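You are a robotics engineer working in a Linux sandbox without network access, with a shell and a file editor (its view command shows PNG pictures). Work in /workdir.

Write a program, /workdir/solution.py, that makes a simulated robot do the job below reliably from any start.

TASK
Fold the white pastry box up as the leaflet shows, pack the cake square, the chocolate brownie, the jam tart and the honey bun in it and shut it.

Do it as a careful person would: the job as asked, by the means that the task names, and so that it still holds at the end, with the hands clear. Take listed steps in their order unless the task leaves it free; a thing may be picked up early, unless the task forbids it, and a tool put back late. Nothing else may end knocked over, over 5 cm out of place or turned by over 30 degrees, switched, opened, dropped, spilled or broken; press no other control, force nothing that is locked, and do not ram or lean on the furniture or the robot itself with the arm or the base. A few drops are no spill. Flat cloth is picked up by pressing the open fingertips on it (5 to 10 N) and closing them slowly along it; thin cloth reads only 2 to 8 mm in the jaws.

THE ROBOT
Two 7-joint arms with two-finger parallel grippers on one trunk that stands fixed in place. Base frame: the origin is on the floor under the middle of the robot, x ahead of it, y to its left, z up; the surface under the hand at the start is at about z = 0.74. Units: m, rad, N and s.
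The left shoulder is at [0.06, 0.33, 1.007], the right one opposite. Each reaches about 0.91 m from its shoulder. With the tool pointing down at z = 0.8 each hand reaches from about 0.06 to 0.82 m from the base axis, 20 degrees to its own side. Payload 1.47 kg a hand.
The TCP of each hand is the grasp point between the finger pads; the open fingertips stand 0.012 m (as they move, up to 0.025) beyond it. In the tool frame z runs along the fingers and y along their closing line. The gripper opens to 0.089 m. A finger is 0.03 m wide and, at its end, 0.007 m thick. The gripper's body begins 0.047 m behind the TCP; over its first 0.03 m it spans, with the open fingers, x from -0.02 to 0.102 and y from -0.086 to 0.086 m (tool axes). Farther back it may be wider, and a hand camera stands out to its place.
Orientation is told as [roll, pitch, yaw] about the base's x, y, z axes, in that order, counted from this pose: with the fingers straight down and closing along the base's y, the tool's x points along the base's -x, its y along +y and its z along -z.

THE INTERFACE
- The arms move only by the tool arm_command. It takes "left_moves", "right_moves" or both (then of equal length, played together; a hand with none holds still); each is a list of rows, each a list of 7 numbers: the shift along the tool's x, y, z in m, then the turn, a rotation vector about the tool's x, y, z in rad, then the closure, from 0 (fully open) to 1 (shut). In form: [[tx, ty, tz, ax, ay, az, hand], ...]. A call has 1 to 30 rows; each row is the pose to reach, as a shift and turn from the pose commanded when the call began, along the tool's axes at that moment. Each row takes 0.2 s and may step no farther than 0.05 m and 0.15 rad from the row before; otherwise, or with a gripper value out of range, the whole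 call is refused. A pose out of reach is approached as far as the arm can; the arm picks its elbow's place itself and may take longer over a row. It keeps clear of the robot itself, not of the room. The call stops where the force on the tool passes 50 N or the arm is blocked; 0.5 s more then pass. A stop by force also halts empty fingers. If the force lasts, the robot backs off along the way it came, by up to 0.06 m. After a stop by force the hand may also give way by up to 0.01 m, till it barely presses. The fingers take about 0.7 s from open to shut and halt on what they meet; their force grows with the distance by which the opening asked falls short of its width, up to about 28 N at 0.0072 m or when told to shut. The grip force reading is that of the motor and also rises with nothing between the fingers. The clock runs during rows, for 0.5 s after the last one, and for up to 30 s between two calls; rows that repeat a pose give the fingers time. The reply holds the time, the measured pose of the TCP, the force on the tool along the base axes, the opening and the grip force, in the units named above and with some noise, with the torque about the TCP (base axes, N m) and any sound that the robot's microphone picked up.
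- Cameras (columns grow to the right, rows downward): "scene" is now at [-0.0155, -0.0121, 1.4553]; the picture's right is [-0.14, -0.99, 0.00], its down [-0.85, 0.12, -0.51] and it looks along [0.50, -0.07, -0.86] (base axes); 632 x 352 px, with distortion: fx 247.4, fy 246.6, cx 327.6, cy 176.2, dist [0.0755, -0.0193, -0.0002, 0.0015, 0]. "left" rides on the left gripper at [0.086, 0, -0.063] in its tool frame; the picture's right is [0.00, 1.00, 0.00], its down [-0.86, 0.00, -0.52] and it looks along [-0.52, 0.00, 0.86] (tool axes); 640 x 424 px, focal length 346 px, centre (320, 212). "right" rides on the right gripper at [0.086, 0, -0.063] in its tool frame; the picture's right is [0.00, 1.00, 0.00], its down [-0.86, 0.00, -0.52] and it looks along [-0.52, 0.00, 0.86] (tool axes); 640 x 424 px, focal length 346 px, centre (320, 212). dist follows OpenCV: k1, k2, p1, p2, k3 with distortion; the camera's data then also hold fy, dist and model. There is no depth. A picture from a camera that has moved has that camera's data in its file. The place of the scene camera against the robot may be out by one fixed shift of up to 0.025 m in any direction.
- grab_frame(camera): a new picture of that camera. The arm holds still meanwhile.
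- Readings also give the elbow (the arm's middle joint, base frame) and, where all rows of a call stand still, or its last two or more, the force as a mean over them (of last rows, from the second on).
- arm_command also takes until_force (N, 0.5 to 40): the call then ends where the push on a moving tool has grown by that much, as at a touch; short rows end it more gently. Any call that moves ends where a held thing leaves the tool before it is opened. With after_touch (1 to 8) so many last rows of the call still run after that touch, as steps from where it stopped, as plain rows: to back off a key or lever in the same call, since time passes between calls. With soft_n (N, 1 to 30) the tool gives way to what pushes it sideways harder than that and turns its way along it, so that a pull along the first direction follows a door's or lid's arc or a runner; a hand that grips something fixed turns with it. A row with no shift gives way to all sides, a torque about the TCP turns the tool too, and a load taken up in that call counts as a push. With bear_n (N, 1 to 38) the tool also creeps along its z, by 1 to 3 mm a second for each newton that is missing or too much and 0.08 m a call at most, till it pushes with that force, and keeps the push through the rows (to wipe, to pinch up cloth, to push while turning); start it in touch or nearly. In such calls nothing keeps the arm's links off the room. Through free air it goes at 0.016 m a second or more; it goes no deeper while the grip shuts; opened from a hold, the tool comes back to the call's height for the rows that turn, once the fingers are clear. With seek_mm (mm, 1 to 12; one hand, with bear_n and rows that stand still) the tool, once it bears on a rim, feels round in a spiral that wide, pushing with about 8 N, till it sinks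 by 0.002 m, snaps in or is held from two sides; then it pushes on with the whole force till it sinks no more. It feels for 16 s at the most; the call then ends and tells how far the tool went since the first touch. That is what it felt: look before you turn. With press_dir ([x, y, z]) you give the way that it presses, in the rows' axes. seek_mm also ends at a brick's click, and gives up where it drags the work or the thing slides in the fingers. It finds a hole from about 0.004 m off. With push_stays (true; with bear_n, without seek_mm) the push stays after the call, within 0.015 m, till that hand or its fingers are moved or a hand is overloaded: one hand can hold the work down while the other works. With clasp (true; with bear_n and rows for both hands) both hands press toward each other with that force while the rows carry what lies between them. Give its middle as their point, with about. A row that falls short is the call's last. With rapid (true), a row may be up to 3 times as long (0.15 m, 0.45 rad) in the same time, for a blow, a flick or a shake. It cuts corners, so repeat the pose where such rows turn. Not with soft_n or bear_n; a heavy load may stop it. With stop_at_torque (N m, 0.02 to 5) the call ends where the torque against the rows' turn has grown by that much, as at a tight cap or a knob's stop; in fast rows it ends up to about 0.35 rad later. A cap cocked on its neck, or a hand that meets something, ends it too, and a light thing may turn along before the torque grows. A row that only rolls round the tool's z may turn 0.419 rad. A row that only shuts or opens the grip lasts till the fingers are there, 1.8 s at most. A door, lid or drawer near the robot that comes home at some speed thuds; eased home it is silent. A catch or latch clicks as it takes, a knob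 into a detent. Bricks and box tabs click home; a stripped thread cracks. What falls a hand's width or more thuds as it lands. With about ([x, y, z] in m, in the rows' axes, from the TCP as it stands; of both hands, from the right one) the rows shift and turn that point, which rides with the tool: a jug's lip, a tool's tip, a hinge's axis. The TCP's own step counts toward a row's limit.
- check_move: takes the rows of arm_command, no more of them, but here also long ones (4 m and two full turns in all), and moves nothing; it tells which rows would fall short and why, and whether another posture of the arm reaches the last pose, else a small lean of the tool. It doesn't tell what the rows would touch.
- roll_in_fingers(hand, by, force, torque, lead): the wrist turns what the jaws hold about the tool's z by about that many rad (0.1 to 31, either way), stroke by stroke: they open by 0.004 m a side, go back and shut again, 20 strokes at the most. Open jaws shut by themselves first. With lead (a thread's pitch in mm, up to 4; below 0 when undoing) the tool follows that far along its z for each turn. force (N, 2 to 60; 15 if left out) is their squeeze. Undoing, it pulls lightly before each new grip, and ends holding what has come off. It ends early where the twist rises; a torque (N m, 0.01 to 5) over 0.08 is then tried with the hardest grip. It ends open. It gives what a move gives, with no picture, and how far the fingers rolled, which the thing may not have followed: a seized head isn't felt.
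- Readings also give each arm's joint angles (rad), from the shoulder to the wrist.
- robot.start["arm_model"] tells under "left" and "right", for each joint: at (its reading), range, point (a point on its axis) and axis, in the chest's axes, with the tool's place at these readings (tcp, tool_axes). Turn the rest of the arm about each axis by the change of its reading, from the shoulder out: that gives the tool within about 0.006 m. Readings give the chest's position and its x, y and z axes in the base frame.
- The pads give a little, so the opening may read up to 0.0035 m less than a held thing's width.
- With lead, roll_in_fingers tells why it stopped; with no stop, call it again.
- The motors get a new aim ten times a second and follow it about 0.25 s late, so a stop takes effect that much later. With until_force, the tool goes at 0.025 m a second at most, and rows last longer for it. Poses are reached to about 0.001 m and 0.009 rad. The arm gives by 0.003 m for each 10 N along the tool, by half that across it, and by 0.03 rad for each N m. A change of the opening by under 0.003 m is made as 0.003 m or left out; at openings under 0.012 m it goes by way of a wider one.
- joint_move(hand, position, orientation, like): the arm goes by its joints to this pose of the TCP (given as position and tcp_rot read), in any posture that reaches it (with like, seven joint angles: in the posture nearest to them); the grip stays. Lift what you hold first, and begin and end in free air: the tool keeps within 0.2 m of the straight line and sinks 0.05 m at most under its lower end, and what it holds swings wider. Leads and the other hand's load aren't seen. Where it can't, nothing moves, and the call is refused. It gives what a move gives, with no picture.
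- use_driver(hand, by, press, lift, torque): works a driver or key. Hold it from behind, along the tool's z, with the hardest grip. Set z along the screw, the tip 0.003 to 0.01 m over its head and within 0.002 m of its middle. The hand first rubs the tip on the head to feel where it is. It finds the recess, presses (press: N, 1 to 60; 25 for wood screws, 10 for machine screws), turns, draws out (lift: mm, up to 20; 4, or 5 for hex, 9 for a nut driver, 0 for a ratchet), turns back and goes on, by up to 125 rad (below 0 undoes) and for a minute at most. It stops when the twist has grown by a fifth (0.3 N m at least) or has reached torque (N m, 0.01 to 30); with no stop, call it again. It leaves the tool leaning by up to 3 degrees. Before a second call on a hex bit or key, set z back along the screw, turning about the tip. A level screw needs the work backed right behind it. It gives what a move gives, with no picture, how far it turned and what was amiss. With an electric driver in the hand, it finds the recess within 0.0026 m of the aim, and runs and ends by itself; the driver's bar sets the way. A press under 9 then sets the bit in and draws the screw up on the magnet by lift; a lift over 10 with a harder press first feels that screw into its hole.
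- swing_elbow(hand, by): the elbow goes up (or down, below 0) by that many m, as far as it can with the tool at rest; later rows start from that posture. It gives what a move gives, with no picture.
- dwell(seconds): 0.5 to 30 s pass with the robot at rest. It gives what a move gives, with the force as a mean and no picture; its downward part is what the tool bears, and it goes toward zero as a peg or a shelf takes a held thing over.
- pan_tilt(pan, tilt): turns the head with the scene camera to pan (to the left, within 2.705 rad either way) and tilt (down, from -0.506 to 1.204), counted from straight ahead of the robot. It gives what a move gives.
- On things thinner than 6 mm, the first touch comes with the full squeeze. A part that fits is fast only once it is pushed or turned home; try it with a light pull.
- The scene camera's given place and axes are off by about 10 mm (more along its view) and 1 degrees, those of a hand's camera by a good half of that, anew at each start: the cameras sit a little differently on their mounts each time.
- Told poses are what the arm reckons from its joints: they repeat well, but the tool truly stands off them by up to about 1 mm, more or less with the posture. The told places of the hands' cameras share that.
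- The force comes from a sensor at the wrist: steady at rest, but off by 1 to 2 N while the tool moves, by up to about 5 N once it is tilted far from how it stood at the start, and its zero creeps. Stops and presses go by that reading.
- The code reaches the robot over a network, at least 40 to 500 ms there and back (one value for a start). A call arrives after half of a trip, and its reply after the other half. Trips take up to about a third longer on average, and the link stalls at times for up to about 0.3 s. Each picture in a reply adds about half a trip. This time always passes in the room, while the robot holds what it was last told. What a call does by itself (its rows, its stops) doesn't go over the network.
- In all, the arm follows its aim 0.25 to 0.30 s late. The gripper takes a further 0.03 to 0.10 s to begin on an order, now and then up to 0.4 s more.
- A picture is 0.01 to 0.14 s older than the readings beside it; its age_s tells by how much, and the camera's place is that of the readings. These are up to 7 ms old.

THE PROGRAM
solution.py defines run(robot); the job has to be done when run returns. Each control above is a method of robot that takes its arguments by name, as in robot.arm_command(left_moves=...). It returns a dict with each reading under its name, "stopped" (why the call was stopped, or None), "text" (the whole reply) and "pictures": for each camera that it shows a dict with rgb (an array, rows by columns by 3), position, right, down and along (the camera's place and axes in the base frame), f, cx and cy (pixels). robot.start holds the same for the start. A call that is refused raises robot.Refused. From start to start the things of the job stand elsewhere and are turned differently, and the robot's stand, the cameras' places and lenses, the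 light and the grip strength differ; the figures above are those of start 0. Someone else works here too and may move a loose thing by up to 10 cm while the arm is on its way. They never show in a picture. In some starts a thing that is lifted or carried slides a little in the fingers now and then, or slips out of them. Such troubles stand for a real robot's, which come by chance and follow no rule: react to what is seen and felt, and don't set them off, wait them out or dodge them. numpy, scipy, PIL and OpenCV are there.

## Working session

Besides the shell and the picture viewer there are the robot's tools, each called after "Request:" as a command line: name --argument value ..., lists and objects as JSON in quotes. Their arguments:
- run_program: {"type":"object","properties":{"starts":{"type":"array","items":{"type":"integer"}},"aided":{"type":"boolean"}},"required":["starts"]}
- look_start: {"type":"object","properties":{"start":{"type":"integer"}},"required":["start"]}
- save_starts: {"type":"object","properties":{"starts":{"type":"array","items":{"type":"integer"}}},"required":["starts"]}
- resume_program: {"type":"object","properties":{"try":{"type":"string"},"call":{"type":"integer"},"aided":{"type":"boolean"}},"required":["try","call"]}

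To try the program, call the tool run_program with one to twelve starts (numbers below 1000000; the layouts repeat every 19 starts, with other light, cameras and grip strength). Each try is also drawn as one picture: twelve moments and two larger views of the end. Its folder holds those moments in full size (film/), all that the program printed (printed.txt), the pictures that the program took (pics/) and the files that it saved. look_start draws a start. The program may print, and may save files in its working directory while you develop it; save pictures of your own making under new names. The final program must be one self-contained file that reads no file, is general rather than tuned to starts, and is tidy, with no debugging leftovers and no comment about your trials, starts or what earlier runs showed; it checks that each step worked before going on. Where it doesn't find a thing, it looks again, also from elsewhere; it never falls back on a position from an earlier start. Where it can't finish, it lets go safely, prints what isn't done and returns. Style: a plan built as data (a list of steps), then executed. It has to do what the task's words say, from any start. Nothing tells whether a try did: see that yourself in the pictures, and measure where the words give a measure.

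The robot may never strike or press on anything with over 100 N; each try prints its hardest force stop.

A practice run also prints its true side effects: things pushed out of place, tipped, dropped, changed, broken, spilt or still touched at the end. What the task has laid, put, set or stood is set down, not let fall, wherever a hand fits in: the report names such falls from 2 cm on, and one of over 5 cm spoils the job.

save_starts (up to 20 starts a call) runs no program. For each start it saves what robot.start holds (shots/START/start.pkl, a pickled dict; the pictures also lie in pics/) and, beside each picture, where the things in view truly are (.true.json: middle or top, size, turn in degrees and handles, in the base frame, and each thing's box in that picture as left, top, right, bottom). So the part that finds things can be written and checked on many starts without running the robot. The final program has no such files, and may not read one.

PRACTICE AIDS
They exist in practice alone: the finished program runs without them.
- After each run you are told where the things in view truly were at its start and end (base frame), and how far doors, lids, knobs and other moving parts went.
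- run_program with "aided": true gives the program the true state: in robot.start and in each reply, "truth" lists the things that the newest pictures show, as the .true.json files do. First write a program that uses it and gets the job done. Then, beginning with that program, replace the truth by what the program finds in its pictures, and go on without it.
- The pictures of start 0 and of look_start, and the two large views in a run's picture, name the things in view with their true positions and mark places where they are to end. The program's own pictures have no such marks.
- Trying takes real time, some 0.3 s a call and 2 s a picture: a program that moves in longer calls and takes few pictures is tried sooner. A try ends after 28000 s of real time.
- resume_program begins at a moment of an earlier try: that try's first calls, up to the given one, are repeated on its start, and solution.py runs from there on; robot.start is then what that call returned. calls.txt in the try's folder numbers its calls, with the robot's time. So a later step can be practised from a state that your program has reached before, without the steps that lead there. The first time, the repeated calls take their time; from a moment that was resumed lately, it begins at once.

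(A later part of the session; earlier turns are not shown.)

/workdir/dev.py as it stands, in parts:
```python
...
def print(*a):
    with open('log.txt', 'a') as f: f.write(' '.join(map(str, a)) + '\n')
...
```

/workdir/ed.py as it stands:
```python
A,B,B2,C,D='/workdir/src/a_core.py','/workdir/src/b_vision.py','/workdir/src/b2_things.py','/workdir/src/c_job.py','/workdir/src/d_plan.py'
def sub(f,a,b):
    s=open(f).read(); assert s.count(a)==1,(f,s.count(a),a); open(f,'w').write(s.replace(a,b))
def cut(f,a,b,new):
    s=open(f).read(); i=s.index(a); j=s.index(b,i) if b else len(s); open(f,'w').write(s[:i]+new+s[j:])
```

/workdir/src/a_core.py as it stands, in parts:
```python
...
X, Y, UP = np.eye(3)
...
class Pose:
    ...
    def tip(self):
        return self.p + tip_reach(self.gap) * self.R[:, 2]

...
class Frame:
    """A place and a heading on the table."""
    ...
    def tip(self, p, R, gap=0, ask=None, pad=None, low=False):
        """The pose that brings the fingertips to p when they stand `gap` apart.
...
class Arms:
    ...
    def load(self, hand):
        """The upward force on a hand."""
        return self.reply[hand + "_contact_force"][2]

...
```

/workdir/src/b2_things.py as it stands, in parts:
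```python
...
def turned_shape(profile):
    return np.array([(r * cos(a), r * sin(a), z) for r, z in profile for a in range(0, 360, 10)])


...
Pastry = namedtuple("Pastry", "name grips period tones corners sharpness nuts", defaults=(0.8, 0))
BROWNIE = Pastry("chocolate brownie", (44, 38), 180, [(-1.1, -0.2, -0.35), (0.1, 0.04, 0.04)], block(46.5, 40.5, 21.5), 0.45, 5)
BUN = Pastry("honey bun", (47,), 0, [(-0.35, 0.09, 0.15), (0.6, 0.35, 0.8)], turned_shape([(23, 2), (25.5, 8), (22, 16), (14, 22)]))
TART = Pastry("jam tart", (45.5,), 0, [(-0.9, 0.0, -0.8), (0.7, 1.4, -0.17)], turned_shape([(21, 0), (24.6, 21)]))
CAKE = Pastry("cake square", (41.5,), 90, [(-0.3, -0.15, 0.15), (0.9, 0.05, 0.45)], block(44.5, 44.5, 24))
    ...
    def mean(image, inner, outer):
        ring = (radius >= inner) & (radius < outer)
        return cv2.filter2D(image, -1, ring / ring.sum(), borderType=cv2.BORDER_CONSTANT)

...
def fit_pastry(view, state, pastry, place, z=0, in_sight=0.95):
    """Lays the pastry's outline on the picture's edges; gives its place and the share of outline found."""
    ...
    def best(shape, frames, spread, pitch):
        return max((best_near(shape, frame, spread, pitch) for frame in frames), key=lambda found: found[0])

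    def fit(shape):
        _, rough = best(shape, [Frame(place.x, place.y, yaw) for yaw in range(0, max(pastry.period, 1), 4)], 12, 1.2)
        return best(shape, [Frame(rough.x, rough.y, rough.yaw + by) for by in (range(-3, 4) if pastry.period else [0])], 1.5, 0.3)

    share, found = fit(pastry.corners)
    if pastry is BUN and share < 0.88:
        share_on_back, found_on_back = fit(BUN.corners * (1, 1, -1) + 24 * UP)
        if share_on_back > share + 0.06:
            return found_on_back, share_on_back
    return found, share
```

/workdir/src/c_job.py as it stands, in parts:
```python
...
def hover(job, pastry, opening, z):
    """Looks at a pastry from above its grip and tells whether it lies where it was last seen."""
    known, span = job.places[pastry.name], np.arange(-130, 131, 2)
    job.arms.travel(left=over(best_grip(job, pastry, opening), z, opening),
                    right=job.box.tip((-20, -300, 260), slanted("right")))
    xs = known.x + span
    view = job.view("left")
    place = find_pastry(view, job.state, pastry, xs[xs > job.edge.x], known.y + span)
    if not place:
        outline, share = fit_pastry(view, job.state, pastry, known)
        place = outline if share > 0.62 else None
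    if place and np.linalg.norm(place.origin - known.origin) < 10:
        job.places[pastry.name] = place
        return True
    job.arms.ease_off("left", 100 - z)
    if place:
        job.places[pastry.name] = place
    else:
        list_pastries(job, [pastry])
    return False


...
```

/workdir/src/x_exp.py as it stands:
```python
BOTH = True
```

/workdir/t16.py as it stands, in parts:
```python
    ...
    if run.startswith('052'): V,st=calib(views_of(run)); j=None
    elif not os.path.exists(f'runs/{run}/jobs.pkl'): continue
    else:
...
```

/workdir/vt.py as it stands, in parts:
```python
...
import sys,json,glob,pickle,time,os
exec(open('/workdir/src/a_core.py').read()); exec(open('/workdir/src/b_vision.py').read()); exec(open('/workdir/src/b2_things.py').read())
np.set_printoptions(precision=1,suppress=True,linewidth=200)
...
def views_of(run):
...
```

```bash
cd /workdir && cat > t19.py <<'E'
from vt import *
import pickle
exec(open('src/b2_things.py').read().replace("if pastry is BUN and share < 0.88:","if False:"))
flip=BUN._replace(corners=BUN.corners*(1,1,-1)+24*UP)
for run in sorted(glob.glob('runs/07[23]*')+glob.glob('runs/066*')):
    run=run[5:]; J={}
    with open(f'runs/{run}/jobs.pkl','rb') as f:
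        while True:
            try: j=pickle.load(f); J[j[1]]=j[2]['state']
            except EOFError: break
    if 16 not in J: continue
    out=[]
    for d in views_of(run):
        if d['tag'] not in('16','heldhoney bun') or 'honey bun' not in d['truth'] or d['cam']!='left' or len(out)>5: continue
        t=d['truth']['honey bun']; tp=np.array(t['centre'])*1000; z=tp[2]-752; z=z if z>5 else 0
        s=f"{d['n']} z{d['view'].hands[0].tip[2]:.0f} t{t['tilt']}"
        for p in (BUN,flip):
            pl,sh=fit_pastry(d['view'],J[16],p,Frame(tp[0]+2,tp[1]-2,0),z,0.3 if z else 0.95); s+=f" {sh:.2f}/{np.linalg.norm((pl.origin-tp)[:2]):.0f}"
        out.append(s)
    print(run,' | '.join(out))
E
OMP_NUM_THREADS=1 python3 t19.py
```

```text
066_start2 205 z90 t0 0.95/2 0.99/3 | 207 z37 t0 0.88/1 0.96/4 | 211 z40 t0 0.84/2 0.92/4 | 213 z71 t0 0.88/1 0.92/5
066_start3 219 z91 t0 0.97/1 1.00/3 | 221 z38 t0 0.93/1 0.97/3 | 225 z40 t0 0.89/1 0.94/5 | 227 z72 t0 0.84/1 0.91/5
066_start4 213 z89 t0 0.96/1 0.99/4 | 215 z38 t0 0.87/1 0.92/4 | 219 z39 t0 0.86/1 0.88/6 | 221 z72 t0 0.84/1 0.84/5
066_start5 199 z89 t0 0.99/1 1.00/3 | 201 z38 t0 0.81/1 0.97/3 | 205 z40 t0 0.81/1 0.88/4 | 207 z71 t0 0.83/1 0.89/4
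066_start6 206 z89 t0 0.98/1 1.00/4 | 208 z37 t0 0.85/1 0.93/5 | 213 z40 t0 0.86/1 0.91/6 | 215 z71 t0 0.85/2 0.90/5
072_start10 208 z89 t0 0.99/1 1.00/3 | 210 z37 t0 0.82/1 0.95/3 | 214 z39 t0 0.83/1 0.88/4 | 216 z71 t0 0.84/1 0.90/5
072_start11 199 z89 t0 0.98/2 0.99/3 | 201 z38 t0 0.93/2 0.93/4 | 205 z40 t0 0.95/2 0.92/5 | 207 z72 t0 0.83/0 0.88/5
072_start13 213 z91 t0 0.97/1 1.00/3 | 215 z39 t0 0.83/1 0.97/4 | 219 z28 t0 0.82/1 0.91/5 | 221 z56 t0 0.82/1 0.91/4 | 223 z72 t0 0.82/0 0.91/5
072_start14 221 z90 t0 0.99/1 1.00/3 | 223 z38 t0 0.80/3 0.95/4 | 227 z40 t0 0.84/1 0.89/6 | 229 z72 t1 0.82/0 0.88/6
072_start15 199 z89 t0 0.98/1 0.99/3 | 201 z36 t0 0.88/1 0.97/4 | 207 z40 t0 0.89/1 0.95/5 | 209 z74 t0 0.82/2 0.91/4
072_start18 198 z89 t0 0.99/1 1.00/3 | 200 z37 t0 0.84/1 0.98/4 | 204 z39 t0 0.83/0 0.89/5 | 206 z72 t0 0.84/0 0.88/5
072_start8 198 z89 t0 0.97/1 0.99/2 | 200 z37 t0 0.87/1 0.97/3 | 204 z39 t1 0.83/2 0.91/3 | 206 z72 t169 0.05/18 0.03/18 | 209 z91 t169 0.50/9 0.50/3 | 212 z292 t169 1.00/1 1.00/3
072_start9 206 z90 t0 0.95/1 1.00/3 | 208 z38 t0 0.49/1 0.45/6 | 211 z293 t0 1.00/0 1.00/3 | 213 z89 t0 0.98/1 1.00/3 | 215 z37 t0 0.83/3 0.99/4 | 219 z39 t0 0.79/1 0.98/4
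073_start8 198 z88 t0 0.97/1 0.99/2 | 200 z37 t0 0.87/1 0.97/3 | 204 z39 t0 0.86/2 0.90/4 | 206 z71 t0 0.00/19 0.00/19 | 209 z91 t0 0.90/1 1.00/5 | 212 z90 t0 0.97/1 1.00/2
```

```bash
cd /workdir && cat > t20.py <<'E'
from vt import *
import pickle
exec(open('src/b2_things.py').read().replace("if pastry is BUN and share < 0.88:","if False:"))
V=[];F=[]
for run in sorted(glob.glob('runs/07[23]*')+glob.glob('runs/066*')):
    run=run[5:]; J={}
    with open(f'runs/{run}/jobs.pkl','rb') as f:
        while True:
            try: j=pickle.load(f); J[j[1]]=j[2]['state']
            except EOFError: break
    if 16 not in J: continue
    k=0
    for d in views_of(run):
        if d['tag'] not in('16','heldhoney bun') or 'honey bun' not in d['truth'] or d['cam']!='left': continue
        t=d['truth']['honey bun']; tp=np.array(t['centre'])*1000; z=tp[2]-752; z=z if z>5 else 0
        if t['tilt']>90:
            if d['n'] in (214,216,221,223): F.append((d['view'],J[16],tp,0))
        elif k<3 and run!='072_start9': k+=1; V.append((d['view'],J[16],tp,z))
def ev(prof,V,flip=False):
    c=turned_shape(prof); c=c*(1,1,-1)+24*UP if flip else c; p=BUN._replace(corners=c); r=[]
    for v,st,tp,z in V:
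        pl,sh=fit_pastry(v,st,p,Frame(tp[0]+2,tp[1]-2,0),z,0.3 if z else 0.95); r.append((sh,np.linalg.norm((pl.origin-tp)[:2])))
    r=np.array(r); return f'{r[:,0].mean():.3f} min {r[:,0].min():.2f} err {r[:,1].mean():.1f} max {r[:,1].max():.1f}'
for prof in ([(23,2),(25.5,8),(22,16),(14,22)],[(23,1),(25.5,7),(25,13),(21,19),(14,23)],[(24,0),(25.5,5),(25.5,12),(22,18),(14,23)],[(22,0),(25.5,6),(25.5,12),(23,17),(16,22)],
             [(24,0),(25.5,6),(24.5,13),(20,19),(12,23)],[(21,2),(25.5,9),(25.5,15),(21,22)],[(23,2),(25.5,8),(25.5,16),(23,22)]):
    print(prof,'\n  up:',ev(prof,V),'| as flipped:',ev(prof,V,1),'\n  back:',ev(prof,F),'| as flipped:',ev(prof,F,1),flush=True)
E
OMP_NUM_THREADS=1 python3 t20.py
```

```text
[(23, 2), (25.5, 8), (22, 16), (14, 22)] 
  up: 0.897 min 0.80 err 1.2 max 3.1 | as flipped: 0.952 min 0.88 err 3.8 max 6.3 
  back: 0.715 min 0.62 err 7.3 max 10.5 | as flipped: 0.943 min 0.92 err 1.8 max 2.1
[(23, 1), (25.5, 7), (25, 13), (21, 19), (14, 23)] 
  up: 0.965 min 0.89 err 1.2 max 2.9 | as flipped: 0.853 min 0.63 err 4.1 max 7.0 
  back: 0.825 min 0.73 err 6.4 max 8.1 | as flipped: 0.990 min 0.98 err 1.5 max 1.7
[(24, 0), (25.5, 5), (25.5, 12), (22, 18), (14, 23)] 
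  up: 0.965 min 0.87 err 1.9 max 3.6 | as flipped: 0.708 min 0.54 err 4.4 max 16.4 
  back: 0.879 min 0.80 err 7.0 max 8.1 | as flipped: 0.996 min 0.99 err 0.8 max 1.4
[(22, 0), (25.5, 6), (25.5, 12), (23, 17), (16, 22)] 
  up: 0.954 min 0.84 err 1.2 max 2.5 | as flipped: 0.824 min 0.57 err 3.9 max 16.9 
  back: 0.860 min 0.76 err 6.2 max 7.1 | as flipped: 0.989 min 0.98 err 1.7 max 1.8
[(24, 0), (25.5, 6), (24.5, 13), (20, 19), (12, 23)] 
  up: 0.972 min 0.90 err 2.4 max 4.2 | as flipped: 0.741 min 0.55 err 5.7 max 15.5 
  back: 0.824 min 0.74 err 7.9 max 9.7 | as flipped: 0.997 min 0.99 err 0.6 max 1.0
[(21, 2), (25.5, 9), (25.5, 15), (21, 22)] 
  up: 0.937 min 0.75 err 1.5 max 3.7 | as flipped: 0.937 min 0.75 err 1.5 max 3.7 
  back: 0.961 min 0.94 err 4.3 max 4.7 | as flipped: 0.961 min 0.94 err 4.3 max 4.7
[(23, 2), (25.5, 8), (25.5, 16), (23, 22)] 
  up: 0.805 min 0.58 err 1.9 max 4.1 | as flipped: 0.805 min 0.58 err 1.9 max 4.1 
  back: 0.994 min 0.99 err 3.2 max 3.3 | as flipped: 0.994 min 0.99 err 3.2 max 3.3
```

```bash
cd /workdir && cat > e_.py <<'E'
from ed import *
sub(B2,'''BUN = Pastry("honey bun", (47,), 0, [(-0.35, 0.09, 0.15), (0.6, 0.35, 0.8)], turned_shape([(23, 2), (25.5, 8), (22, 16), (14, 22)]))''',
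'''BUN = Pastry("honey bun", (47,), 0, [(-0.35, 0.09, 0.15), (0.6, 0.35, 0.8)],
             turned_shape([(23, 1), (25.5, 7), (25, 13), (21, 19), (14, 23)]))''')
sub(B2,"if pastry is BUN and share < 0.88:","if pastry is BUN and share < 0.9:")
sub(B2,"share_on_back > share + 0.06","share_on_back > share + 0.08")
sub(C,"place = outline if share > 0.62 else None","place = outline if share > 0.7 else None")
E
python3 e_.py && OMP_NUM_THREADS=1 timeout 550 python3 ptest.py 2>&1 | tail -12 | cut -c1-300; ./mk dev cheat=0 exp=x_exp.py
```

```text
chocolate brownie ok 144 miss 1 false 0 yawbad [('058_start17:13:1', -15), ('shot12', -88), ('shot57', -90)]
  miss ['shot13']
  false []
honey bun ok 104 miss 0 false 0 yawbad []
  miss []
  false []
jam tart ok 294 miss 0 false 0 yawbad []
  miss []
  false []
cake square ok 223 miss 0 false 0 yawbad []
  miss []
  false []
```

```bash
cd /workdir; ./mk dev cheat=0 exp=x_exp.py; ls runs | tail -3; tail -c 300 solution.py
```

```text
072_start8
072_start9
073_start8
= run
def run(robot):
    _run(robot); log('== end', SPY.n, fmt(true_state()))
_travel = Arms.travel
def travel(A, **goals):
    _travel(A, **goals)
    for h, g in goals.items():
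        d = A.pose(h).p - g.p
        if np.linalg.norm(d) > 2: log('   offset', h, d)
Arms.travel = travel
BOTH = True
```

Request:
run_program --starts '[20,23,24,25,36,30,33,34]' --aided true

```text
start 20: the program ran to its end; ended at 627 s after 287 calls; force stops 0; side effects: none; picture: runs/074_start20/film.png
truly, at the start (base frame, m): white pastry box middle [0.439, -0.166, 0.741], turned 164.0 degrees; cake square middle [0.362, 0.241, 0.752], turned 145.0 degrees; white pastry box inside top [0.439, -0.167, 0.743], turned 164.0 degrees; chocolate brownie middle [0.438, 0.163, 0.751], turned -160.0 degrees; jam tart middle [0.544, 0.113, 0.75], turned -88.0 degrees; honey bun middle [0.319, 0.035, 0.752], turned 121.0 degrees; white pastry box front wall middle [0.47, -0.059, 0.741], turned to -0.0 degrees (shut 90.0, open 0.0); white pastry box wall top middle [0.478, -0.032, 0.741], turned to -0.0 degrees (shut 90.0, open 0.0); white pastry box right side middle [0.337, -0.136, 0.741], turned to 0.0 degrees (shut 90.0, open 0.0); white pastry box left side middle [0.541, -0.195, 0.741], turned to 0.0 degrees (shut 90.0, open 0.0); white pastry box right front ear middle [0.369, -0.028, 0.741], turned to -0.0 degrees (shut 90.0, open 0.0); white pastry box inner wall middle [0.486, -0.006, 0.741], turned to 0.0 degrees (shut 90.0, open 0.0); white pastry box left front ear middle [0.572, -0.087, 0.741], turned to -0.0 degrees (shut 90.0, open 0.0); white pastry box back wall middle [0.408, -0.273, 0.741], turned to -0.0 degrees (shut 90.0, open 0.0); white pastry box right back ear middle [0.307, -0.243, 0.741], turned to 0.0 degrees (shut 90.0, open 0.0); white pastry box left back ear middle [0.51, -0.302, 0.741], turned to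 0.0 degrees (shut 90.0, open 0.0)
truly, at the end (base frame, m): white pastry box inside top [0.421, 0.005, 0.743], turned 180.0 degrees; white pastry box wall top middle [0.422, 0.09, 0.791], turned to 89.6 degrees (shut 90.0, open 0.0); white pastry box lid middle [0.421, -0.001, 0.79], turned to 92.8 degrees (shut 90.0, open 0.0); white pastry box lid flap middle [0.422, 0.081, 0.77], turned to 86.8 degrees (shut 90.0, open 0.0); white pastry box inner wall middle [0.422, 0.086, 0.766], turned to 89.5 degrees (shut 90.0, open 0.0); white pastry box front wall middle [0.422, 0.093, 0.766], turned to 89.4 degrees (shut 90.0, open 0.0); white pastry box right lid wing middle [0.345, 0.003, 0.771], turned to 92.2 degrees (shut 90.0, open 0.0); white pastry box left lid wing middle [0.497, 0.002, 0.771], turned to 91.9 degrees (shut 90.0, open 0.0); white pastry box right side middle [0.34, 0.007, 0.766], turned to 91.0 degrees (shut 90.0, open 0.0); white pastry box left side middle [0.502, 0.006, 0.766], turned to 90.2 degrees (shut 90.0, open 0.0); white pastry box back wall middle [0.42, -0.081, 0.766], turned to 87.4 degrees (shut 90.0, open 0.0); box leaflet middle [0.701, -0.24, 0.873], turned -86.0 degrees; folded yellow t-shirt middle [0.41, 0.401, 0.77], turned -89.0 degrees; folded pink t-shirt middle [0.416, 0.406, 0.75], turned -91.0 degrees; t-shirt leaflet middle [0.739, 0.3, 0.873], turned -90.0 degrees
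truly, parts that move: white pastry box front wall turns from 90 (shut) to 0 (open) degrees: -0 at the start, -0 to 92.1 on the way, 89.4 at the end; white pastry box wall top turns from 90 (shut) to 0 (open) degrees: -0 at the start, -0 to 98.4 on the way, 89.6 at the end; white pastry box right side turns from 90 (shut) to 0 (open) degrees: 0 at the start, 0 to 137.4 on the way, 91 at the end; white pastry box left side turns from 90 (shut) to 0 (open) degrees: 0 at the start, 0 to 140.1 on the way, 90.2 at the end; white pastry box right front ear turns from 90 (shut) to 0 (open) degrees: -0 at the start, -3.8 to 172 on the way, 89.6 at the end; white pastry box inner wall turns from 90 (shut) to 0 (open) degrees: 0 at the start, 0 to 110.3 on the way, 89.5 at the end; white pastry box left front ear turns from 90 (shut) to 0 (open) degrees: -0 at the start, -11.5 to 172 on the way, 89.6 at the end; white pastry box back wall turns from 90 (shut) to 0 (open) degrees: -0 at the start, -0.4 to 91.3 on the way, 87.4 at the end

start 23: the program ran to its end; ended at 659 s after 352 calls; force stops 0; side effects: none; picture: runs/074_start23/film.png
truly, at the start (base frame, m): white pastry box middle [0.393, -0.148, 0.741], turned 168.0 degrees; cake square middle [0.411, 0.146, 0.752], turned -46.0 degrees; white pastry box inside top [0.393, -0.15, 0.743], turned 168.0 degrees; chocolate brownie middle [0.524, 0.178, 0.751], turned -121.0 degrees; jam tart middle [0.329, 0.177, 0.75], turned 116.0 degrees; honey bun middle [0.257, 0.083, 0.752], turned 36.0 degrees; t-shirt leaflet middle [0.689, 0.35, 0.873], turned -90.0 degrees; white pastry box front wall middle [0.417, -0.039, 0.741], turned to -0.0 degrees (shut 90.0, open 0.0); white pastry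 box right side middle [0.29, -0.125, 0.741], turned to 0.0 degrees (shut 90.0, open 0.0); white pastry box wall top middle [0.423, -0.012, 0.741], turned to -0.0 degrees (shut 90.0, open 0.0); white pastry box right front ear middle [0.314, -0.015, 0.741], turned to -0.0 degrees (shut 90.0, open 0.0); white pastry box left side middle [0.497, -0.171, 0.741], turned to 0.0 degrees (shut 90.0, open 0.0); white pastry box inner wall middle [0.429, 0.015, 0.741], turned to 0.0 degrees (shut 90.0, open 0.0); white pastry box back wall middle [0.369, -0.257, 0.741], turned to -0.0 degrees (shut 90.0, open 0.0); white pastry box left front ear middle [0.521, -0.061, 0.741], turned to -0.0 degrees (shut 90.0, open 0.0); white pastry box right back ear middle [0.266, -0.233, 0.741], turned to 0.0 degrees (shut 90.0, open 0.0)
truly, at the end (base frame, m): white pastry box inside top [0.421, 0.008, 0.743], turned 179.0 degrees; white pastry box wall top middle [0.422, 0.093, 0.791], turned to 89.9 degrees (shut 90.0, open 0.0); white pastry box lid middle [0.421, 0.002, 0.789], turned to 93.2 degrees (shut 90.0, open 0.0); white pastry box inner wall middle [0.422, 0.089, 0.766], turned to 89.3 degrees (shut 90.0, open 0.0); white pastry box front wall middle [0.422, 0.096, 0.766], turned to 89.4 degrees (shut 90.0, open 0.0); white pastry box right lid wing middle [0.345, 0.006, 0.77], turned to 91.6 degrees (shut 90.0, open 0.0); white pastry box left lid wing middle [0.498, 0.004, 0.77], turned to 90.9 degrees (shut 90.0, open 0.0); white pastry box right side middle [0.34, 0.01, 0.766], turned to 90.4 degrees (shut 90.0, open 0.0); white pastry box left side middle [0.503, 0.008, 0.766], turned to 90.1 degrees (shut 90.0, open 0.0); white pastry box back wall middle [0.42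, -0.078, 0.766], turned to 87.5 degrees (shut 90.0, open 0.0); box leaflet middle [0.66, -0.187, 0.873], turned -91.0 degrees; t-shirt leaflet middle [0.689, 0.35, 0.873], turned -90.0 degrees
truly, parts that move: white pastry box front wall turns from 90 (shut) to 0 (open) degrees: -0 at the start, -0 to 94.9 on the way, 89.4 at the end; white pastry box right side turns from 90 (shut) to 0 (open) degrees: 0 at the start, 0 to 137.3 on the way, 90.4 at the end; white pastry box wall top turns from 90 (shut) to 0 (open) degrees: -0 at the start, -0 to 98 on the way, 89.9 at the end; white pastry box right front ear turns from 90 (shut) to 0 (open) degrees: -0 at the start, -3.6 to 172 on the way, 89.6 at the end; white pastry box left side turns from 90 (shut) to 0 (open) degrees: 0 at the start, 0 to 141.4 on the way, 90.1 at the end; white pastry box inner wall turns from 90 (shut) to 0 (open) degrees: 0 at the start, 0 to 110.7 on the way, 89.3 at the end; white pastry box back wall turns from 90 (shut) to 0 (open) degrees: -0 at the start, -0.1 to 91.4 on the way, 87.5 at the end; white pastry box left front ear turns from 90 (shut) to 0 (open) degrees: -0 at the start, -14.2 to 172 on the way, 89.6 at the end

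start 24: the program ran to its end; ended at 639 s after 275 calls; force stops 0; side effects: none; picture: runs/074_start24/film.png
truly, at the start (base frame, m): white pastry box middle [0.375, -0.214, 0.741], turned 179.0 degrees; cake square middle [0.36, 0.121, 0.752], turned 99.0 degrees; white pastry box inside top [0.375, -0.215, 0.743], turned 179.0 degrees; chocolate brownie middle [0.517, 0.07, 0.751], turned -48.0 degrees; jam tart middle [0.524, 0.187, 0.75], turned -27.0 degrees; honey bun middle [0.266, 0.071, 0.752], turned -99.0 degrees; white pastry box left front ear middle [0.483, -0.103, 0.741], turned to -0.0 degrees (shut 90.0, open 0.0); white pastry box front wall middle [0.377, -0.102, 0.741], turned to -0.0 degrees (shut 90.0, open 0.0); white pastry box left side middle [0.482, -0.216, 0.741], turned to 0.0 degrees (shut 90.0, open 0.0); white pastry box wall top middle [0.378, -0.074, 0.741], turned to -0.0 degrees (shut 90.0, open 0.0); t-shirt leaflet middle [0.689, 0.25, 0.873], turned -90.0 degrees; folded yellow t-shirt middle [0.36, 0.351, 0.77], turned -89.0 degrees; white pastry box inner wall middle [0.378, -0.047, 0.741], turned to 0.0 degrees (shut 90.0, open 0.0); box leaflet middle [0.656, -0.287, 0.873], turned -94.0 degrees; folded pink t-shirt middle [0.366, 0.357, 0.75], turned -91.0 degrees; white pastry box right front ear middle [0.271, -0.099, 0.741], turned to -0.0 degrees (shut 90.0, open 0.0)
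truly, at the end (base frame, m): white pastry box inside top [0.42, 0.004, 0.743], turned 180.0 degrees; white pastry box wall top middle [0.42, 0.089, 0.791], turned to 90.5 degrees (shut 90.0, open 0.0); white pastry box lid middle [0.42, -0.001, 0.789], turned to 93.3 degrees (shut 90.0, open 0.0); white pastry box lid flap middle [0.42, 0.081, 0.768], turned to 86.4 degrees (shut 90.0, open 0.0); white pastry box inner wall middle [0.42, 0.085, 0.766], turned to 88.7 degrees (shut 90.0, open 0.0); white pastry box front wall middle [0.42, 0.093, 0.766], turned to 89.4 degrees (shut 90.0, open 0.0); white pastry box left lid wing middle [0.496, 0.001, 0.77], turned to 92.2 degrees (shut 90.0, open 0.0); white pastry box right lid wing middle [0.344, 0.002, 0.77], turned to 92.5 degrees (shut 90.0, open 0.0); white pastry box left side middle [0.501, 0.005, 0.766], turned to 90.4 degrees (shut 90.0, open 0.0); white pastry box right side middle [0.339, 0.006, 0.766], turned to 91.1 degrees (shut 90.0, open 0.0); white pastry box back wall middle [0.42, -0.082, 0.766], turned to 87.5 degrees (shut 90.0, open 0.0); box leaflet middle [0.656, -0.287, 0.873], turned -94.0 degrees; t-shirt leaflet middle [0.689, 0.25, 0.873], turned -90.0 degrees; folded yellow t-shirt middle [0.36, 0.351, 0.77], turned -89.0 degrees; folded pink t-shirt middle [0.366, 0.357, 0.75], turned -91.0 degrees
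truly, parts that move: white pastry box left front ear turns from 90 (shut) to 0 (open) degrees: -0 at the start, -16.1 to 172 on the way, 89.6 at the end; white pastry box front wall turns from 90 (shut) to 0 (open) degrees: -0 at the start, -0 to 93.6 on the way, 89.4 at the end; white pastry box left side turns from 90 (shut) to 0 (open) degrees: 0 at the start, 0 to 142 on the way, 90.4 at the end; white pastry box wall top turns from 90 (shut) to 0 (open) degrees: -0 at the start, -0 to 98.3 on the way, 90.5 at the end; white pastry box inner wall turns from 90 (shut) to 0 (open) degrees: 0 at the start, 0 to 110.4 on the way, 88.7 at the end; white pastry box right front ear turns from 90 (shut) to 0 (open) degrees: -0 at the start, -3.2 to 172 on the way, 89.6 at the end; white pastry box lid turns from 90 (shut) to 0 (open) degrees: 0 at the start, -2 to 93.3 on the way, 93.3 at the end; white pastry box right lid wing turns from 90 (shut) to 0 (open) degrees: 0 at the start, 0 to 172 on the way, 92.5 at the end

start 25: the program ran to its end; ended at 565 s after 275 calls; force stops 0; side effects: none; picture: runs/074_start25/film.png
truly, at the start (base frame, m): white pastry box middle [0.318, -0.004, 0.741], turned 175.0 degrees; cake square middle [0.493, 0.188, 0.752], turned -11.0 degrees; white pastry box inside top [0.318, -0.005, 0.743], turned 175.0 degrees; chocolate brownie middle [0.542, 0.287, 0.751], turned 87.0 degrees; jam tart middle [0.471, 0.282, 0.75], turned -1.0 degrees; honey bun middle [0.364, 0.293, 0.752], turned -9.0 degrees; t-shirt leaflet middle [0.689, 0.4, 0.873], turned -90.0 degrees; folded yellow t-shirt middle [0.36, 0.501, 0.77], turned -89.0 degrees; white pastry box left side middle [0.424, -0.014, 0.741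], turned to -0.0 degrees (shut 90.0, open 0.0); box leaflet middle [0.599, -0.194, 0.873], turned -98.0 degrees; folded pink t-shirt middle [0.366, 0.506, 0.75], turned -91.0 degrees; white pastry box left back ear middle [0.413, -0.124, 0.741], turned to 0.0 degrees (shut 90.0, open 0.0); white pastry box left front ear middle [0.434, 0.098, 0.741], turned to -0.0 degrees (shut 90.0, open 0.0); white pastry box back wall middle [0.307, -0.114, 0.741], turned to -0.0 degrees (shut 90.0, open 0.0); white pastry box front wall middle [0.328, 0.107, 0.741], turned to -0.0 degrees (shut 90.0, open 0.0); white pastry box wall top middle [0.331, 0.135, 0.741], turned to -0.0 degrees (shut 90.0, open 0.0)
truly, at the end (base frame, m): white pastry box inside top [0.371, 0.004, 0.743], turned 180.0 degrees; white pastry box wall top middle [0.371, 0.09, 0.791], turned to 89.2 degrees (shut 90.0, open 0.0); white pastry box lid middle [0.371, -0.001, 0.79], turned to 92.9 degrees (shut 90.0, open 0.0); white pastry box lid flap middle [0.371, 0.081, 0.769], turned to 86.8 degrees (shut 90.0, open 0.0); white pastry box inner wall middle [0.371, 0.086, 0.766], turned to 89.9 degrees (shut 90.0, open 0.0); white pastry box front wall middle [0.371, 0.093, 0.766], turned to 89.4 degrees (shut 90.0, open 0.0); white pastry box left lid wing middle [0.447, 0.002, 0.771], turned to 91.4 degrees (shut 90.0, open 0.0); white pastry box right lid wing middle [0.296, 0.002, 0.771], turned to 96.9 degrees (shut 90.0, open 0.0); white pastry box left side middle [0.452, 0.006, 0.766], turned to 90.1 degrees (shut 90.0, open 0.0); white pastry box right side middle [0.29, 0.006, 0.766], turned to 91.1 degrees (shut 90.0, open 0.0); white pastry box back wall middle [0.37, -0.082, 0.766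], turned to 87.5 degrees (shut 90.0, open 0.0); box leaflet middle [0.602, -0.194, 0.873], turned -97.0 degrees
truly, parts that move: white pastry box left side turns from 90 (shut) to 0 (open) degrees: -0 at the start, -0 to 140.4 on the way, 90.1 at the end; white pastry box left back ear turns from 90 (shut) to 0 (open) degrees: 0 at the start, -12.2 to 172 on the way, 90 at the end; white pastry box left front ear turns from 90 (shut) to 0 (open) degrees: -0 at the start, -12.2 to 172 on the way, 89.6 at the end; white pastry box back wall turns from 90 (shut) to 0 (open) degrees: -0 at the start, -0.8 to 91.3 on the way, 87.5 at the end; white pastry box front wall turns from 90 (shut) to 0 (open) degrees: -0 at the start, -0 to 93.7 on the way, 89.4 at the end; white pastry box wall top turns from 90 (shut) to 0 (open) degrees: -0 at the start, -0 to 98.6 on the way, 89.2 at the end; white pastry box inner wall turns from 90 (shut) to 0 (open) degrees: 0 at the start, 0 to 110.1 on the way, 89.9 at the end; white pastry box left lid wing turns from 90 (shut) to 0 (open) degrees: 0 at the start, 0 to 172 on the way, 91.4 at the end

start 36: the program ran to its end; ended at 80 s after 41 calls; force stops 0; side effects: none; picture: runs/074_start36/film.png
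truly, at the start (base frame, m): white pastry box middle [0.383, -0.165, 0.741], turned -176.0 degrees; cake square middle [0.535, 0.1, 0.752], turned 143.0 degrees; white pastry box inside top [0.383, -0.167, 0.743], turned -176.0 degrees; chocolate brownie middle [0.423, 0.258, 0.751], turned 101.0 degrees; jam tart middle [0.279, 0.058, 0.75], turned 169.0 degrees; honey bun middle [0.369, 0.143, 0.752], turned 29.0 degrees; box leaflet middle [0.647, -0.187, 0.873], turned -85.0 degrees; white pastry box left back ear middle [0.496, -0.269, 0.741], turned to 0.0 degrees (shut 90.0, open 0.0); white pastry box left side middle [0.489, -0.158, 0.741], turned to 0.0 degrees (shut 90.0, open 0.0); white pastry box back wall middle [0.39, -0.276, 0.741], turned to -0.0 degrees (shut 90.0, open 0.0); white pastry box left lid wing middle [0.493, -0.379, 0.741], turned to 0.0 degrees (shut 90.0, open 0.0); white pastry box lid middle [0.397, -0.382, 0.741], turned to 0.0 degrees (shut 90.0, open 0.0); white pastry box left front ear middle [0.482, -0.046, 0.741], turned to -0.0 degrees (shut 90.0, open 0.0); white pastry box right back ear middle [0.285, -0.282, 0.741], turned to 0.0 degrees (shut 90.0, open 0.0); white pastry box front wall middle [0.376, -0.054, 0.741], turned to -0.0 degrees (shut 90.0, open 0.0); white pastry box right side middle [0.277, -0.172, 0.741], turned to 0.0 degrees (shut 90.0, open 0.0)
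truly, at the end (base frame, m): white pastry box middle [0.324, -0.18, 0.741], turned -180.0 degrees; cake square middle [0.535, 0.1, 0.752], turned 143.0 degrees; white pastry box inside top [0.325, -0.182, 0.743], turned -180.0 degrees; chocolate brownie middle [0.423, 0.258, 0.751], turned 101.0 degrees; jam tart middle [0.279, 0.058, 0.75], turned 169.0 degrees; honey bun middle [0.369, 0.143, 0.752], turned 29.0 degrees; white pastry box right front ear middle [0.235, -0.068, 0.765], turned to -1.1 degrees (shut 90.0, open 0.0); white pastry box front wall middle [0.324, -0.069, 0.742], turned to 0.1 degrees (shut 90.0, open 0.0); white pastry box wall top middle [0.324, -0.041, 0.742], turned to -0.0 degrees (shut 90.0, open 0.0); white pastry box lid middle [0.325, -0.397, 0.748], turned to -1.3 degrees (shut 90.0, open 0.0); white pastry box right side middle [0.236, -0.181, 0.765], turned to 74.0 degrees (shut 90.0, open 0.0); white pastry box back wall middle [0.325, -0.291, 0.743], turned to 3.5 degrees (shut 90.0, open 0.0); white pastry box inner wall middle [0.324, -0.014, 0.742], turned to -0.0 degrees (shut 90.0, open 0.0); white pastry box left back ear middle [0.428, -0.291, 0.753], turned to 0.4 degrees (shut 90.0, open 0.0); white pastry box left front ear middle [0.427, -0.067, 0.753], turned to 0.3 degrees (shut 90.0, open 0.0); white pastry box left lid wing middle [0.421, -0.4, 0.748], turned to 1.4 degrees (shut 90.0, open 0.0)
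truly, parts that move: white pastry box left back ear turns from 90 (shut) to 0 (open) degrees: 0 at the start, 0 to 0.4 on the way, 0.4 at the end; white pastry box left side turns from 90 (shut) to 0 (open) degrees: 0 at the start, 0 to 55.1 on the way, 26.9 at the end; white pastry box back wall turns from 90 (shut) to 0 (open) degrees: -0 at the start, -0 to 25.3 on the way, 3.5 at the end; white pastry box left lid wing turns from 90 (shut) to 0 (open) degrees: 0 at the start, 0 to 1.4 on the way, 1.4 at the end; white pastry box lid turns from 90 (shut) to 0 (open) degrees: 0 at the start, -1.3 to 0 on the way, -1.3 at the end; white pastry box left front ear turns from 90 (shut) to 0 (open) degrees: -0 at the start, -0 to 0.3 on the way, 0.3 at the end; white pastry box right back ear turns from 90 (shut) to 0 (open) degrees: 0 at the start, -5.1 to 0 on the way, -1.4 at the end; white pastry box front wall turns from 90 (shut) to 0 (open) degrees: -0 at the start, -0 to 1.2 on the way, 0.1 at the end
Could not raise the near side: dev. Not done: raise the near side; raise the far side; fold the near back ear in; fold the far back ear in; fold the far front ear in; fold the near front ear in; crease the front wall; raise the front wall; roll the inner wall over the ears; raise the back wall; fold the lid's wings and flap; square the wings; pack the chocolate brownie; pack the honey bun; pack the jam tart; pack the cake square; slide the box to the middle; shut the lid

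start 30: the program ran to its end; ended at 536 s after 279 calls; force stops 0; side effects: none; picture: runs/074_start30/film.png
truly, at the start (base frame, m): white pastry box middle [0.396, -0.165, 0.741], turned -164.0 degrees; cake square middle [0.323, 0.124, 0.752], turned -53.0 degrees; white pastry box inside top [0.396, -0.166, 0.743], turned -164.0 degrees; chocolate brownie middle [0.42, 0.122, 0.751], turned 170.0 degrees; jam tart middle [0.402, 0.259, 0.75], turned 97.0 degrees; honey bun middle [0.523, 0.231, 0.752], turned -24.0 degrees; t-shirt leaflet middle [0.739, 0.35, 0.873], turned -90.0 degrees; folded yellow t-shirt middle [0.41, 0.451, 0.77], turned -89.0 degrees; folded pink t-shirt middle [0.416, 0.456, 0.75], turned -91.0 degrees; white pastry box left side middle [0.498, -0.136, 0.741], turned to 0.0 degrees (shut 90.0, open 0.0); white pastry box left front ear middle [0.467, -0.028, 0.741], turned to -0.0 degrees (shut 90.0, open 0.0); white pastry box front wall middle [0.365, -0.057, 0.741], turned to -0.0 degrees (shut 90.0, open 0.0); white pastry box wall top middle [0.358, -0.031, 0.741], turned to -0.0 degrees (shut 90.0, open 0.0); box leaflet middle [0.691, -0.099, 0.873], turned -88.0 degrees; white pastry box left back ear middle [0.528, -0.242, 0.741], turned to 0.0 degrees (shut 90.0, open 0.0); white pastry box back wall middle [0.426, -0.272, 0.741], turned to -0.0 degrees (shut 90.0, open 0.0)
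truly, at the end (base frame, m): white pastry box inside top [0.42, 0.003, 0.743], turned -180.0 degrees; white pastry box wall top middle [0.419, 0.089, 0.791], turned to 87.9 degrees (shut 90.0, open 0.0); white pastry box lid middle [0.42, -0.002, 0.789], turned to 93.3 degrees (shut 90.0, open 0.0); white pastry box lid flap middle [0.419, 0.08, 0.768], turned to 86.4 degrees (shut 90.0, open 0.0); white pastry box inner wall middle [0.419, 0.085, 0.767], turned to 91.3 degrees (shut 90.0, open 0.0); white pastry box front wall middle [0.419, 0.092, 0.766], turned to 89.4 degrees (shut 90.0, open 0.0); white pastry box left lid wing middle [0.496, 0.001, 0.77], turned to 91.1 degrees (shut 90.0, open 0.0); white pastry box right lid wing middle [0.343, 0.001, 0.77], turned to 91.2 degrees (shut 90.0, open 0.0); white pastry box left side middle [0.501, 0.005, 0.766], turned to 90.1 degrees (shut 90.0, open 0.0); white pastry box right side middle [0.339, 0.005, 0.766], turned to 91.2 degrees (shut 90.0, open 0.0); white pastry box back wall middle [0.42, -0.083, 0.766], turned to 87.5 degrees (shut 90.0, open 0.0); box leaflet middle [0.691, -0.099, 0.873], turned -88.0 degrees
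truly, parts that move: white pastry box left side turns from 90 (shut) to 0 (open) degrees: 0 at the start, 0 to 140.7 on the way, 90.1 at the end; white pastry box left front ear turns from 90 (shut) to 0 (open) degrees: -0 at the start, -12.8 to 172 on the way, 89.6 at the end; white pastry box front wall turns from 90 (shut) to 0 (open) degrees: -0 at the start, -0 to 93.8 on the way, 89.4 at the end; white pastry box wall top turns from 90 (shut) to 0 (open) degrees: -0 at the start, -0 to 96.4 on the way, 87.9 at the end; white pastry box left back ear turns from 90 (shut) to 0 (open) degrees: 0 at the start, -12.8 to 172 on the way, 89.6 at the end; white pastry box back wall turns from 90 (shut) to 0 (open) degrees: -0 at the start, -0 to 91.2 on the way, 87.5 at the end; white pastry box right lid wing turns from 90 (shut) to 0 (open) degrees: 0 at the start, -0.3 to 172 on the way, 91.2 at the end; white pastry box inner wall turns from 90 (shut) to 0 (open) degrees: 0 at the start, 0 to 110.2 on the way, 91.3 at the end

start 33: the program ran to its end; ended at 555 s after 284 calls; force stops 0; side effects: none; picture: runs/074_start33/film.png
truly, at the start (base frame, m): white pastry box middle [0.403, -0.147, 0.741], turned 165.0 degrees; cake square middle [0.357, 0.108, 0.752], turned 103.0 degrees; white pastry box inside top [0.402, -0.148, 0.743], turned 165.0 degrees; chocolate brownie middle [0.491, 0.095, 0.751], turned 15.0 degrees; jam tart middle [0.515, 0.294, 0.75], turned 136.0 degrees; honey bun middle [0.312, 0.216, 0.752], turned -139.0 degrees; t-shirt leaflet middle [0.739, 0.35, 0.873], turned -90.0 degrees; white pastry box front wall middle [0.431, -0.039, 0.741], turned to -0.0 degrees (shut 90.0, open 0.0); white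 pastry box wall top middle [0.438, -0.012, 0.741], turned to -0.0 degrees (shut 90.0, open 0.0); white pastry box left front ear middle [0.534, -0.064, 0.741], turned to -0.0 degrees (shut 90.0, open 0.0); white pastry box inner wall middle [0.445, 0.015, 0.741], turned to 0.0 degrees (shut 90.0, open 0.0); folded yellow t-shirt middle [0.41, 0.451, 0.77], turned -89.0 degrees; white pastry box left side middle [0.505, -0.173, 0.741], turned to 0.0 degrees (shut 90.0, open 0.0); folded pink t-shirt middle [0.416, 0.456, 0.75], turned -91.0 degrees; white pastry box right front ear middle [0.328, -0.011, 0.741], turned to -0.0 degrees (shut 90.0, open 0.0); box leaflet middle [0.697, -0.158, 0.873], turned -86.0 degrees
truly, at the end (base frame, m): white pastry box inside top [0.422, 0.005, 0.743], turned -180.0 degrees; white pastry box wall top middle [0.421, 0.091, 0.791], turned to 88.7 degrees (shut 90.0, open 0.0); white pastry box lid middle [0.422, 0.0, 0.79], turned to 93.0 degrees (shut 90.0, open 0.0); white pastry box lid flap middle [0.422, 0.082, 0.769], turned to 86.6 degrees (shut 90.0, open 0.0); white pastry box inner wall middle [0.422, 0.087, 0.766], turned to 90.5 degrees (shut 90.0, open 0.0); white pastry box front wall middle [0.421, 0.094, 0.766], turned to 89.4 degrees (shut 90.0, open 0.0); white pastry box left lid wing middle [0.499, 0.004, 0.771], turned to 91.0 degrees (shut 90.0, open 0.0); white pastry box right lid wing middle [0.346, 0.002, 0.771], turned to 91.1 degrees (shut 90.0, open 0.0); white pastry box left side middle [0.504, 0.008, 0.766], turned to 90.1 degrees (shut 90.0, open 0.0); white pastry box right side middle [0.341, 0.006, 0.766], turned to 91.0 degrees (shut 90.0, open 0.0); white pastry box back wall middle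 [0.423, -0.081, 0.766], turned to 87.4 degrees (shut 90.0, open 0.0); box leaflet middle [0.697, -0.158, 0.873], turned -86.0 degrees
truly, parts that move: white pastry box front wall turns from 90 (shut) to 0 (open) degrees: -0 at the start, -0 to 94 on the way, 89.4 at the end; white pastry box wall top turns from 90 (shut) to 0 (open) degrees: -0 at the start, -0 to 98.4 on the way, 88.7 at the end; white pastry box left front ear turns from 90 (shut) to 0 (open) degrees: -0 at the start, -14.4 to 172 on the way, 89.6 at the end; white pastry box inner wall turns from 90 (shut) to 0 (open) degrees: 0 at the start, 0 to 110.4 on the way, 90.5 at the end; white pastry box left side turns from 90 (shut) to 0 (open) degrees: 0 at the start, 0 to 141.5 on the way, 90.1 at the end; white pastry box right front ear turns from 90 (shut) to 0 (open) degrees: -0 at the start, -3.2 to 172 on the way, 89.6 at the end; white pastry box lid turns from 90 (shut) to 0 (open) degrees: 0 at the start, -1.9 to 93 on the way, 93 at the end; white pastry box left lid wing turns from 90 (shut) to 0 (open) degrees: 0 at the start, 0 to 172 on the way, 91 at the end

start 34: the program ran to its end; ended at 601 s after 296 calls; force stops 0; side effects: none; picture: runs/074_start34/film.png
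truly, at the start (base frame, m): white pastry box middle [0.503, -0.2, 0.741], turned 171.0 degrees; cake square middle [0.406, 0.163, 0.752], turned -89.0 degrees; white pastry box inside top [0.502, -0.202, 0.743], turned 171.0 degrees; chocolate brownie middle [0.362, 0.029, 0.751], turned -60.0 degrees; jam tart middle [0.579, 0.178, 0.75], turned -169.0 degrees; honey bun middle [0.487, 0.113, 0.752], turned 32.0 degrees; white pastry box right side middle [0.398, -0.183, 0.741], turned to 0.0 degrees (shut 90.0, open 0.0); white pastry box right front ear middle [0.416, -0.072, 0.741], turned to -0.0 degrees (shut 90.0, open 0.0); white pastry box front wall middle [0.521, -0.09, 0.741], turned to -0.0 degrees (shut 90.0, open 0.0); white pastry box right back ear middle [0.38, -0.292, 0.741], turned to 0.0 degrees (shut 90.0, open 0.0); white pastry box wall top middle [0.525, -0.063, 0.741], turned to -0.0 degrees (shut 90.0, open 0.0); white pastry box back wall middle [0.484, -0.31, 0.741], turned to -0.0 degrees (shut 90.0, open 0.0); white pastry box inner wall middle [0.53, -0.036, 0.741], turned to 0.0 degrees (shut 90.0, open 0.0); white pastry box left side middle [0.607, -0.217, 0.741], turned to 0.0 degrees (shut 90.0, open 0.0); white pastry box left front ear middle [0.625, -0.106, 0.741], turned to -0.0 degrees (shut 90.0, open 0.0); white pastry box left back ear middle [0.589, -0.327, 0.741], turned to 0.0 degrees (shut 90.0, open 0.0)
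truly, at the end (base frame, m): white pastry box inside top [0.419, 0.001, 0.743], turned 180.0 degrees; white pastry box wall top middle [0.42, 0.086, 0.791], turned to 89.8 degrees (shut 90.0, open 0.0); white pastry box lid middle [0.419, -0.004, 0.79], turned to 93.0 degrees (shut 90.0, open 0.0); white pastry box lid flap middle [0.42, 0.078, 0.769], turned to 86.7 degrees (shut 90.0, open 0.0); white pastry box inner wall middle [0.42, 0.082, 0.766], turned to 89.4 degrees (shut 90.0, open 0.0); white pastry box front wall middle [0.42, 0.09, 0.766], turned to 89.4 degrees (shut 90.0, open 0.0); white pastry box left lid wing middle [0.495, -0.002, 0.771], turned to 91.3 degrees (shut 90.0, open 0.0); white pastry box right lid wing middle [0.342, -0.001, 0.771], turned to 91.3 degrees (shut 90.0, open 0.0); white pastry box left side middle [0.501, 0.002, 0.766], turned to 89.7 degrees (shut 90.0, open 0.0); white pastry box right side middle [0.337, 0.003, 0.766], turned to 89.5 degrees (shut 90.0, open 0.0); white pastry box back wall middle [0.418, -0.085, 0.766], turned to 87.5 degrees (shut 90.0, open 0.0); folded yellow t-shirt middle [0.46, 0.351, 0.77], turned -89.0 degrees; folded pink t-shirt middle [0.466, 0.357, 0.75], turned -91.0 degrees; box leaflet middle [0.762, -0.315, 0.873], turned -90.0 degrees; t-shirt leaflet middle [0.789, 0.25, 0.873], turned -90.0 degrees
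truly, parts that move: white pastry box right side turns from 90 (shut) to 0 (open) degrees: 0 at the start, 0 to 136.7 on the way, 89.5 at the end; white pastry box right front ear turns from 90 (shut) to 0 (open) degrees: -0 at the start, -2.9 to 172 on the way, 89.6 at the end; white pastry box front wall turns from 90 (shut) to 0 (open) degrees: -0 at the start, -0 to 93.7 on the way, 89.4 at the end; white pastry box right back ear turns from 90 (shut) to 0 (open) degrees: 0 at the start, -4.2 to 172 on the way, 90 at the end; white pastry box wall top turns from 90 (shut) to 0 (open) degrees: -0 at the start, -0 to 98.3 on the way, 89.8 at the end; white pastry box back wall turns from 90 (shut) to 0 (open) degrees: -0 at the start, -1.2 to 91.1 on the way, 87.5 at the end; white pastry box inner wall turns from 90 (shut) to 0 (open) degrees: 0 at the start, 0 to 110.3 on the way, 89.4 at the end; white pastry box left side turns from 90 (shut) to 0 (open) degrees: 0 at the start, 0 to 140.7 on the way, 89.7 at the end
```

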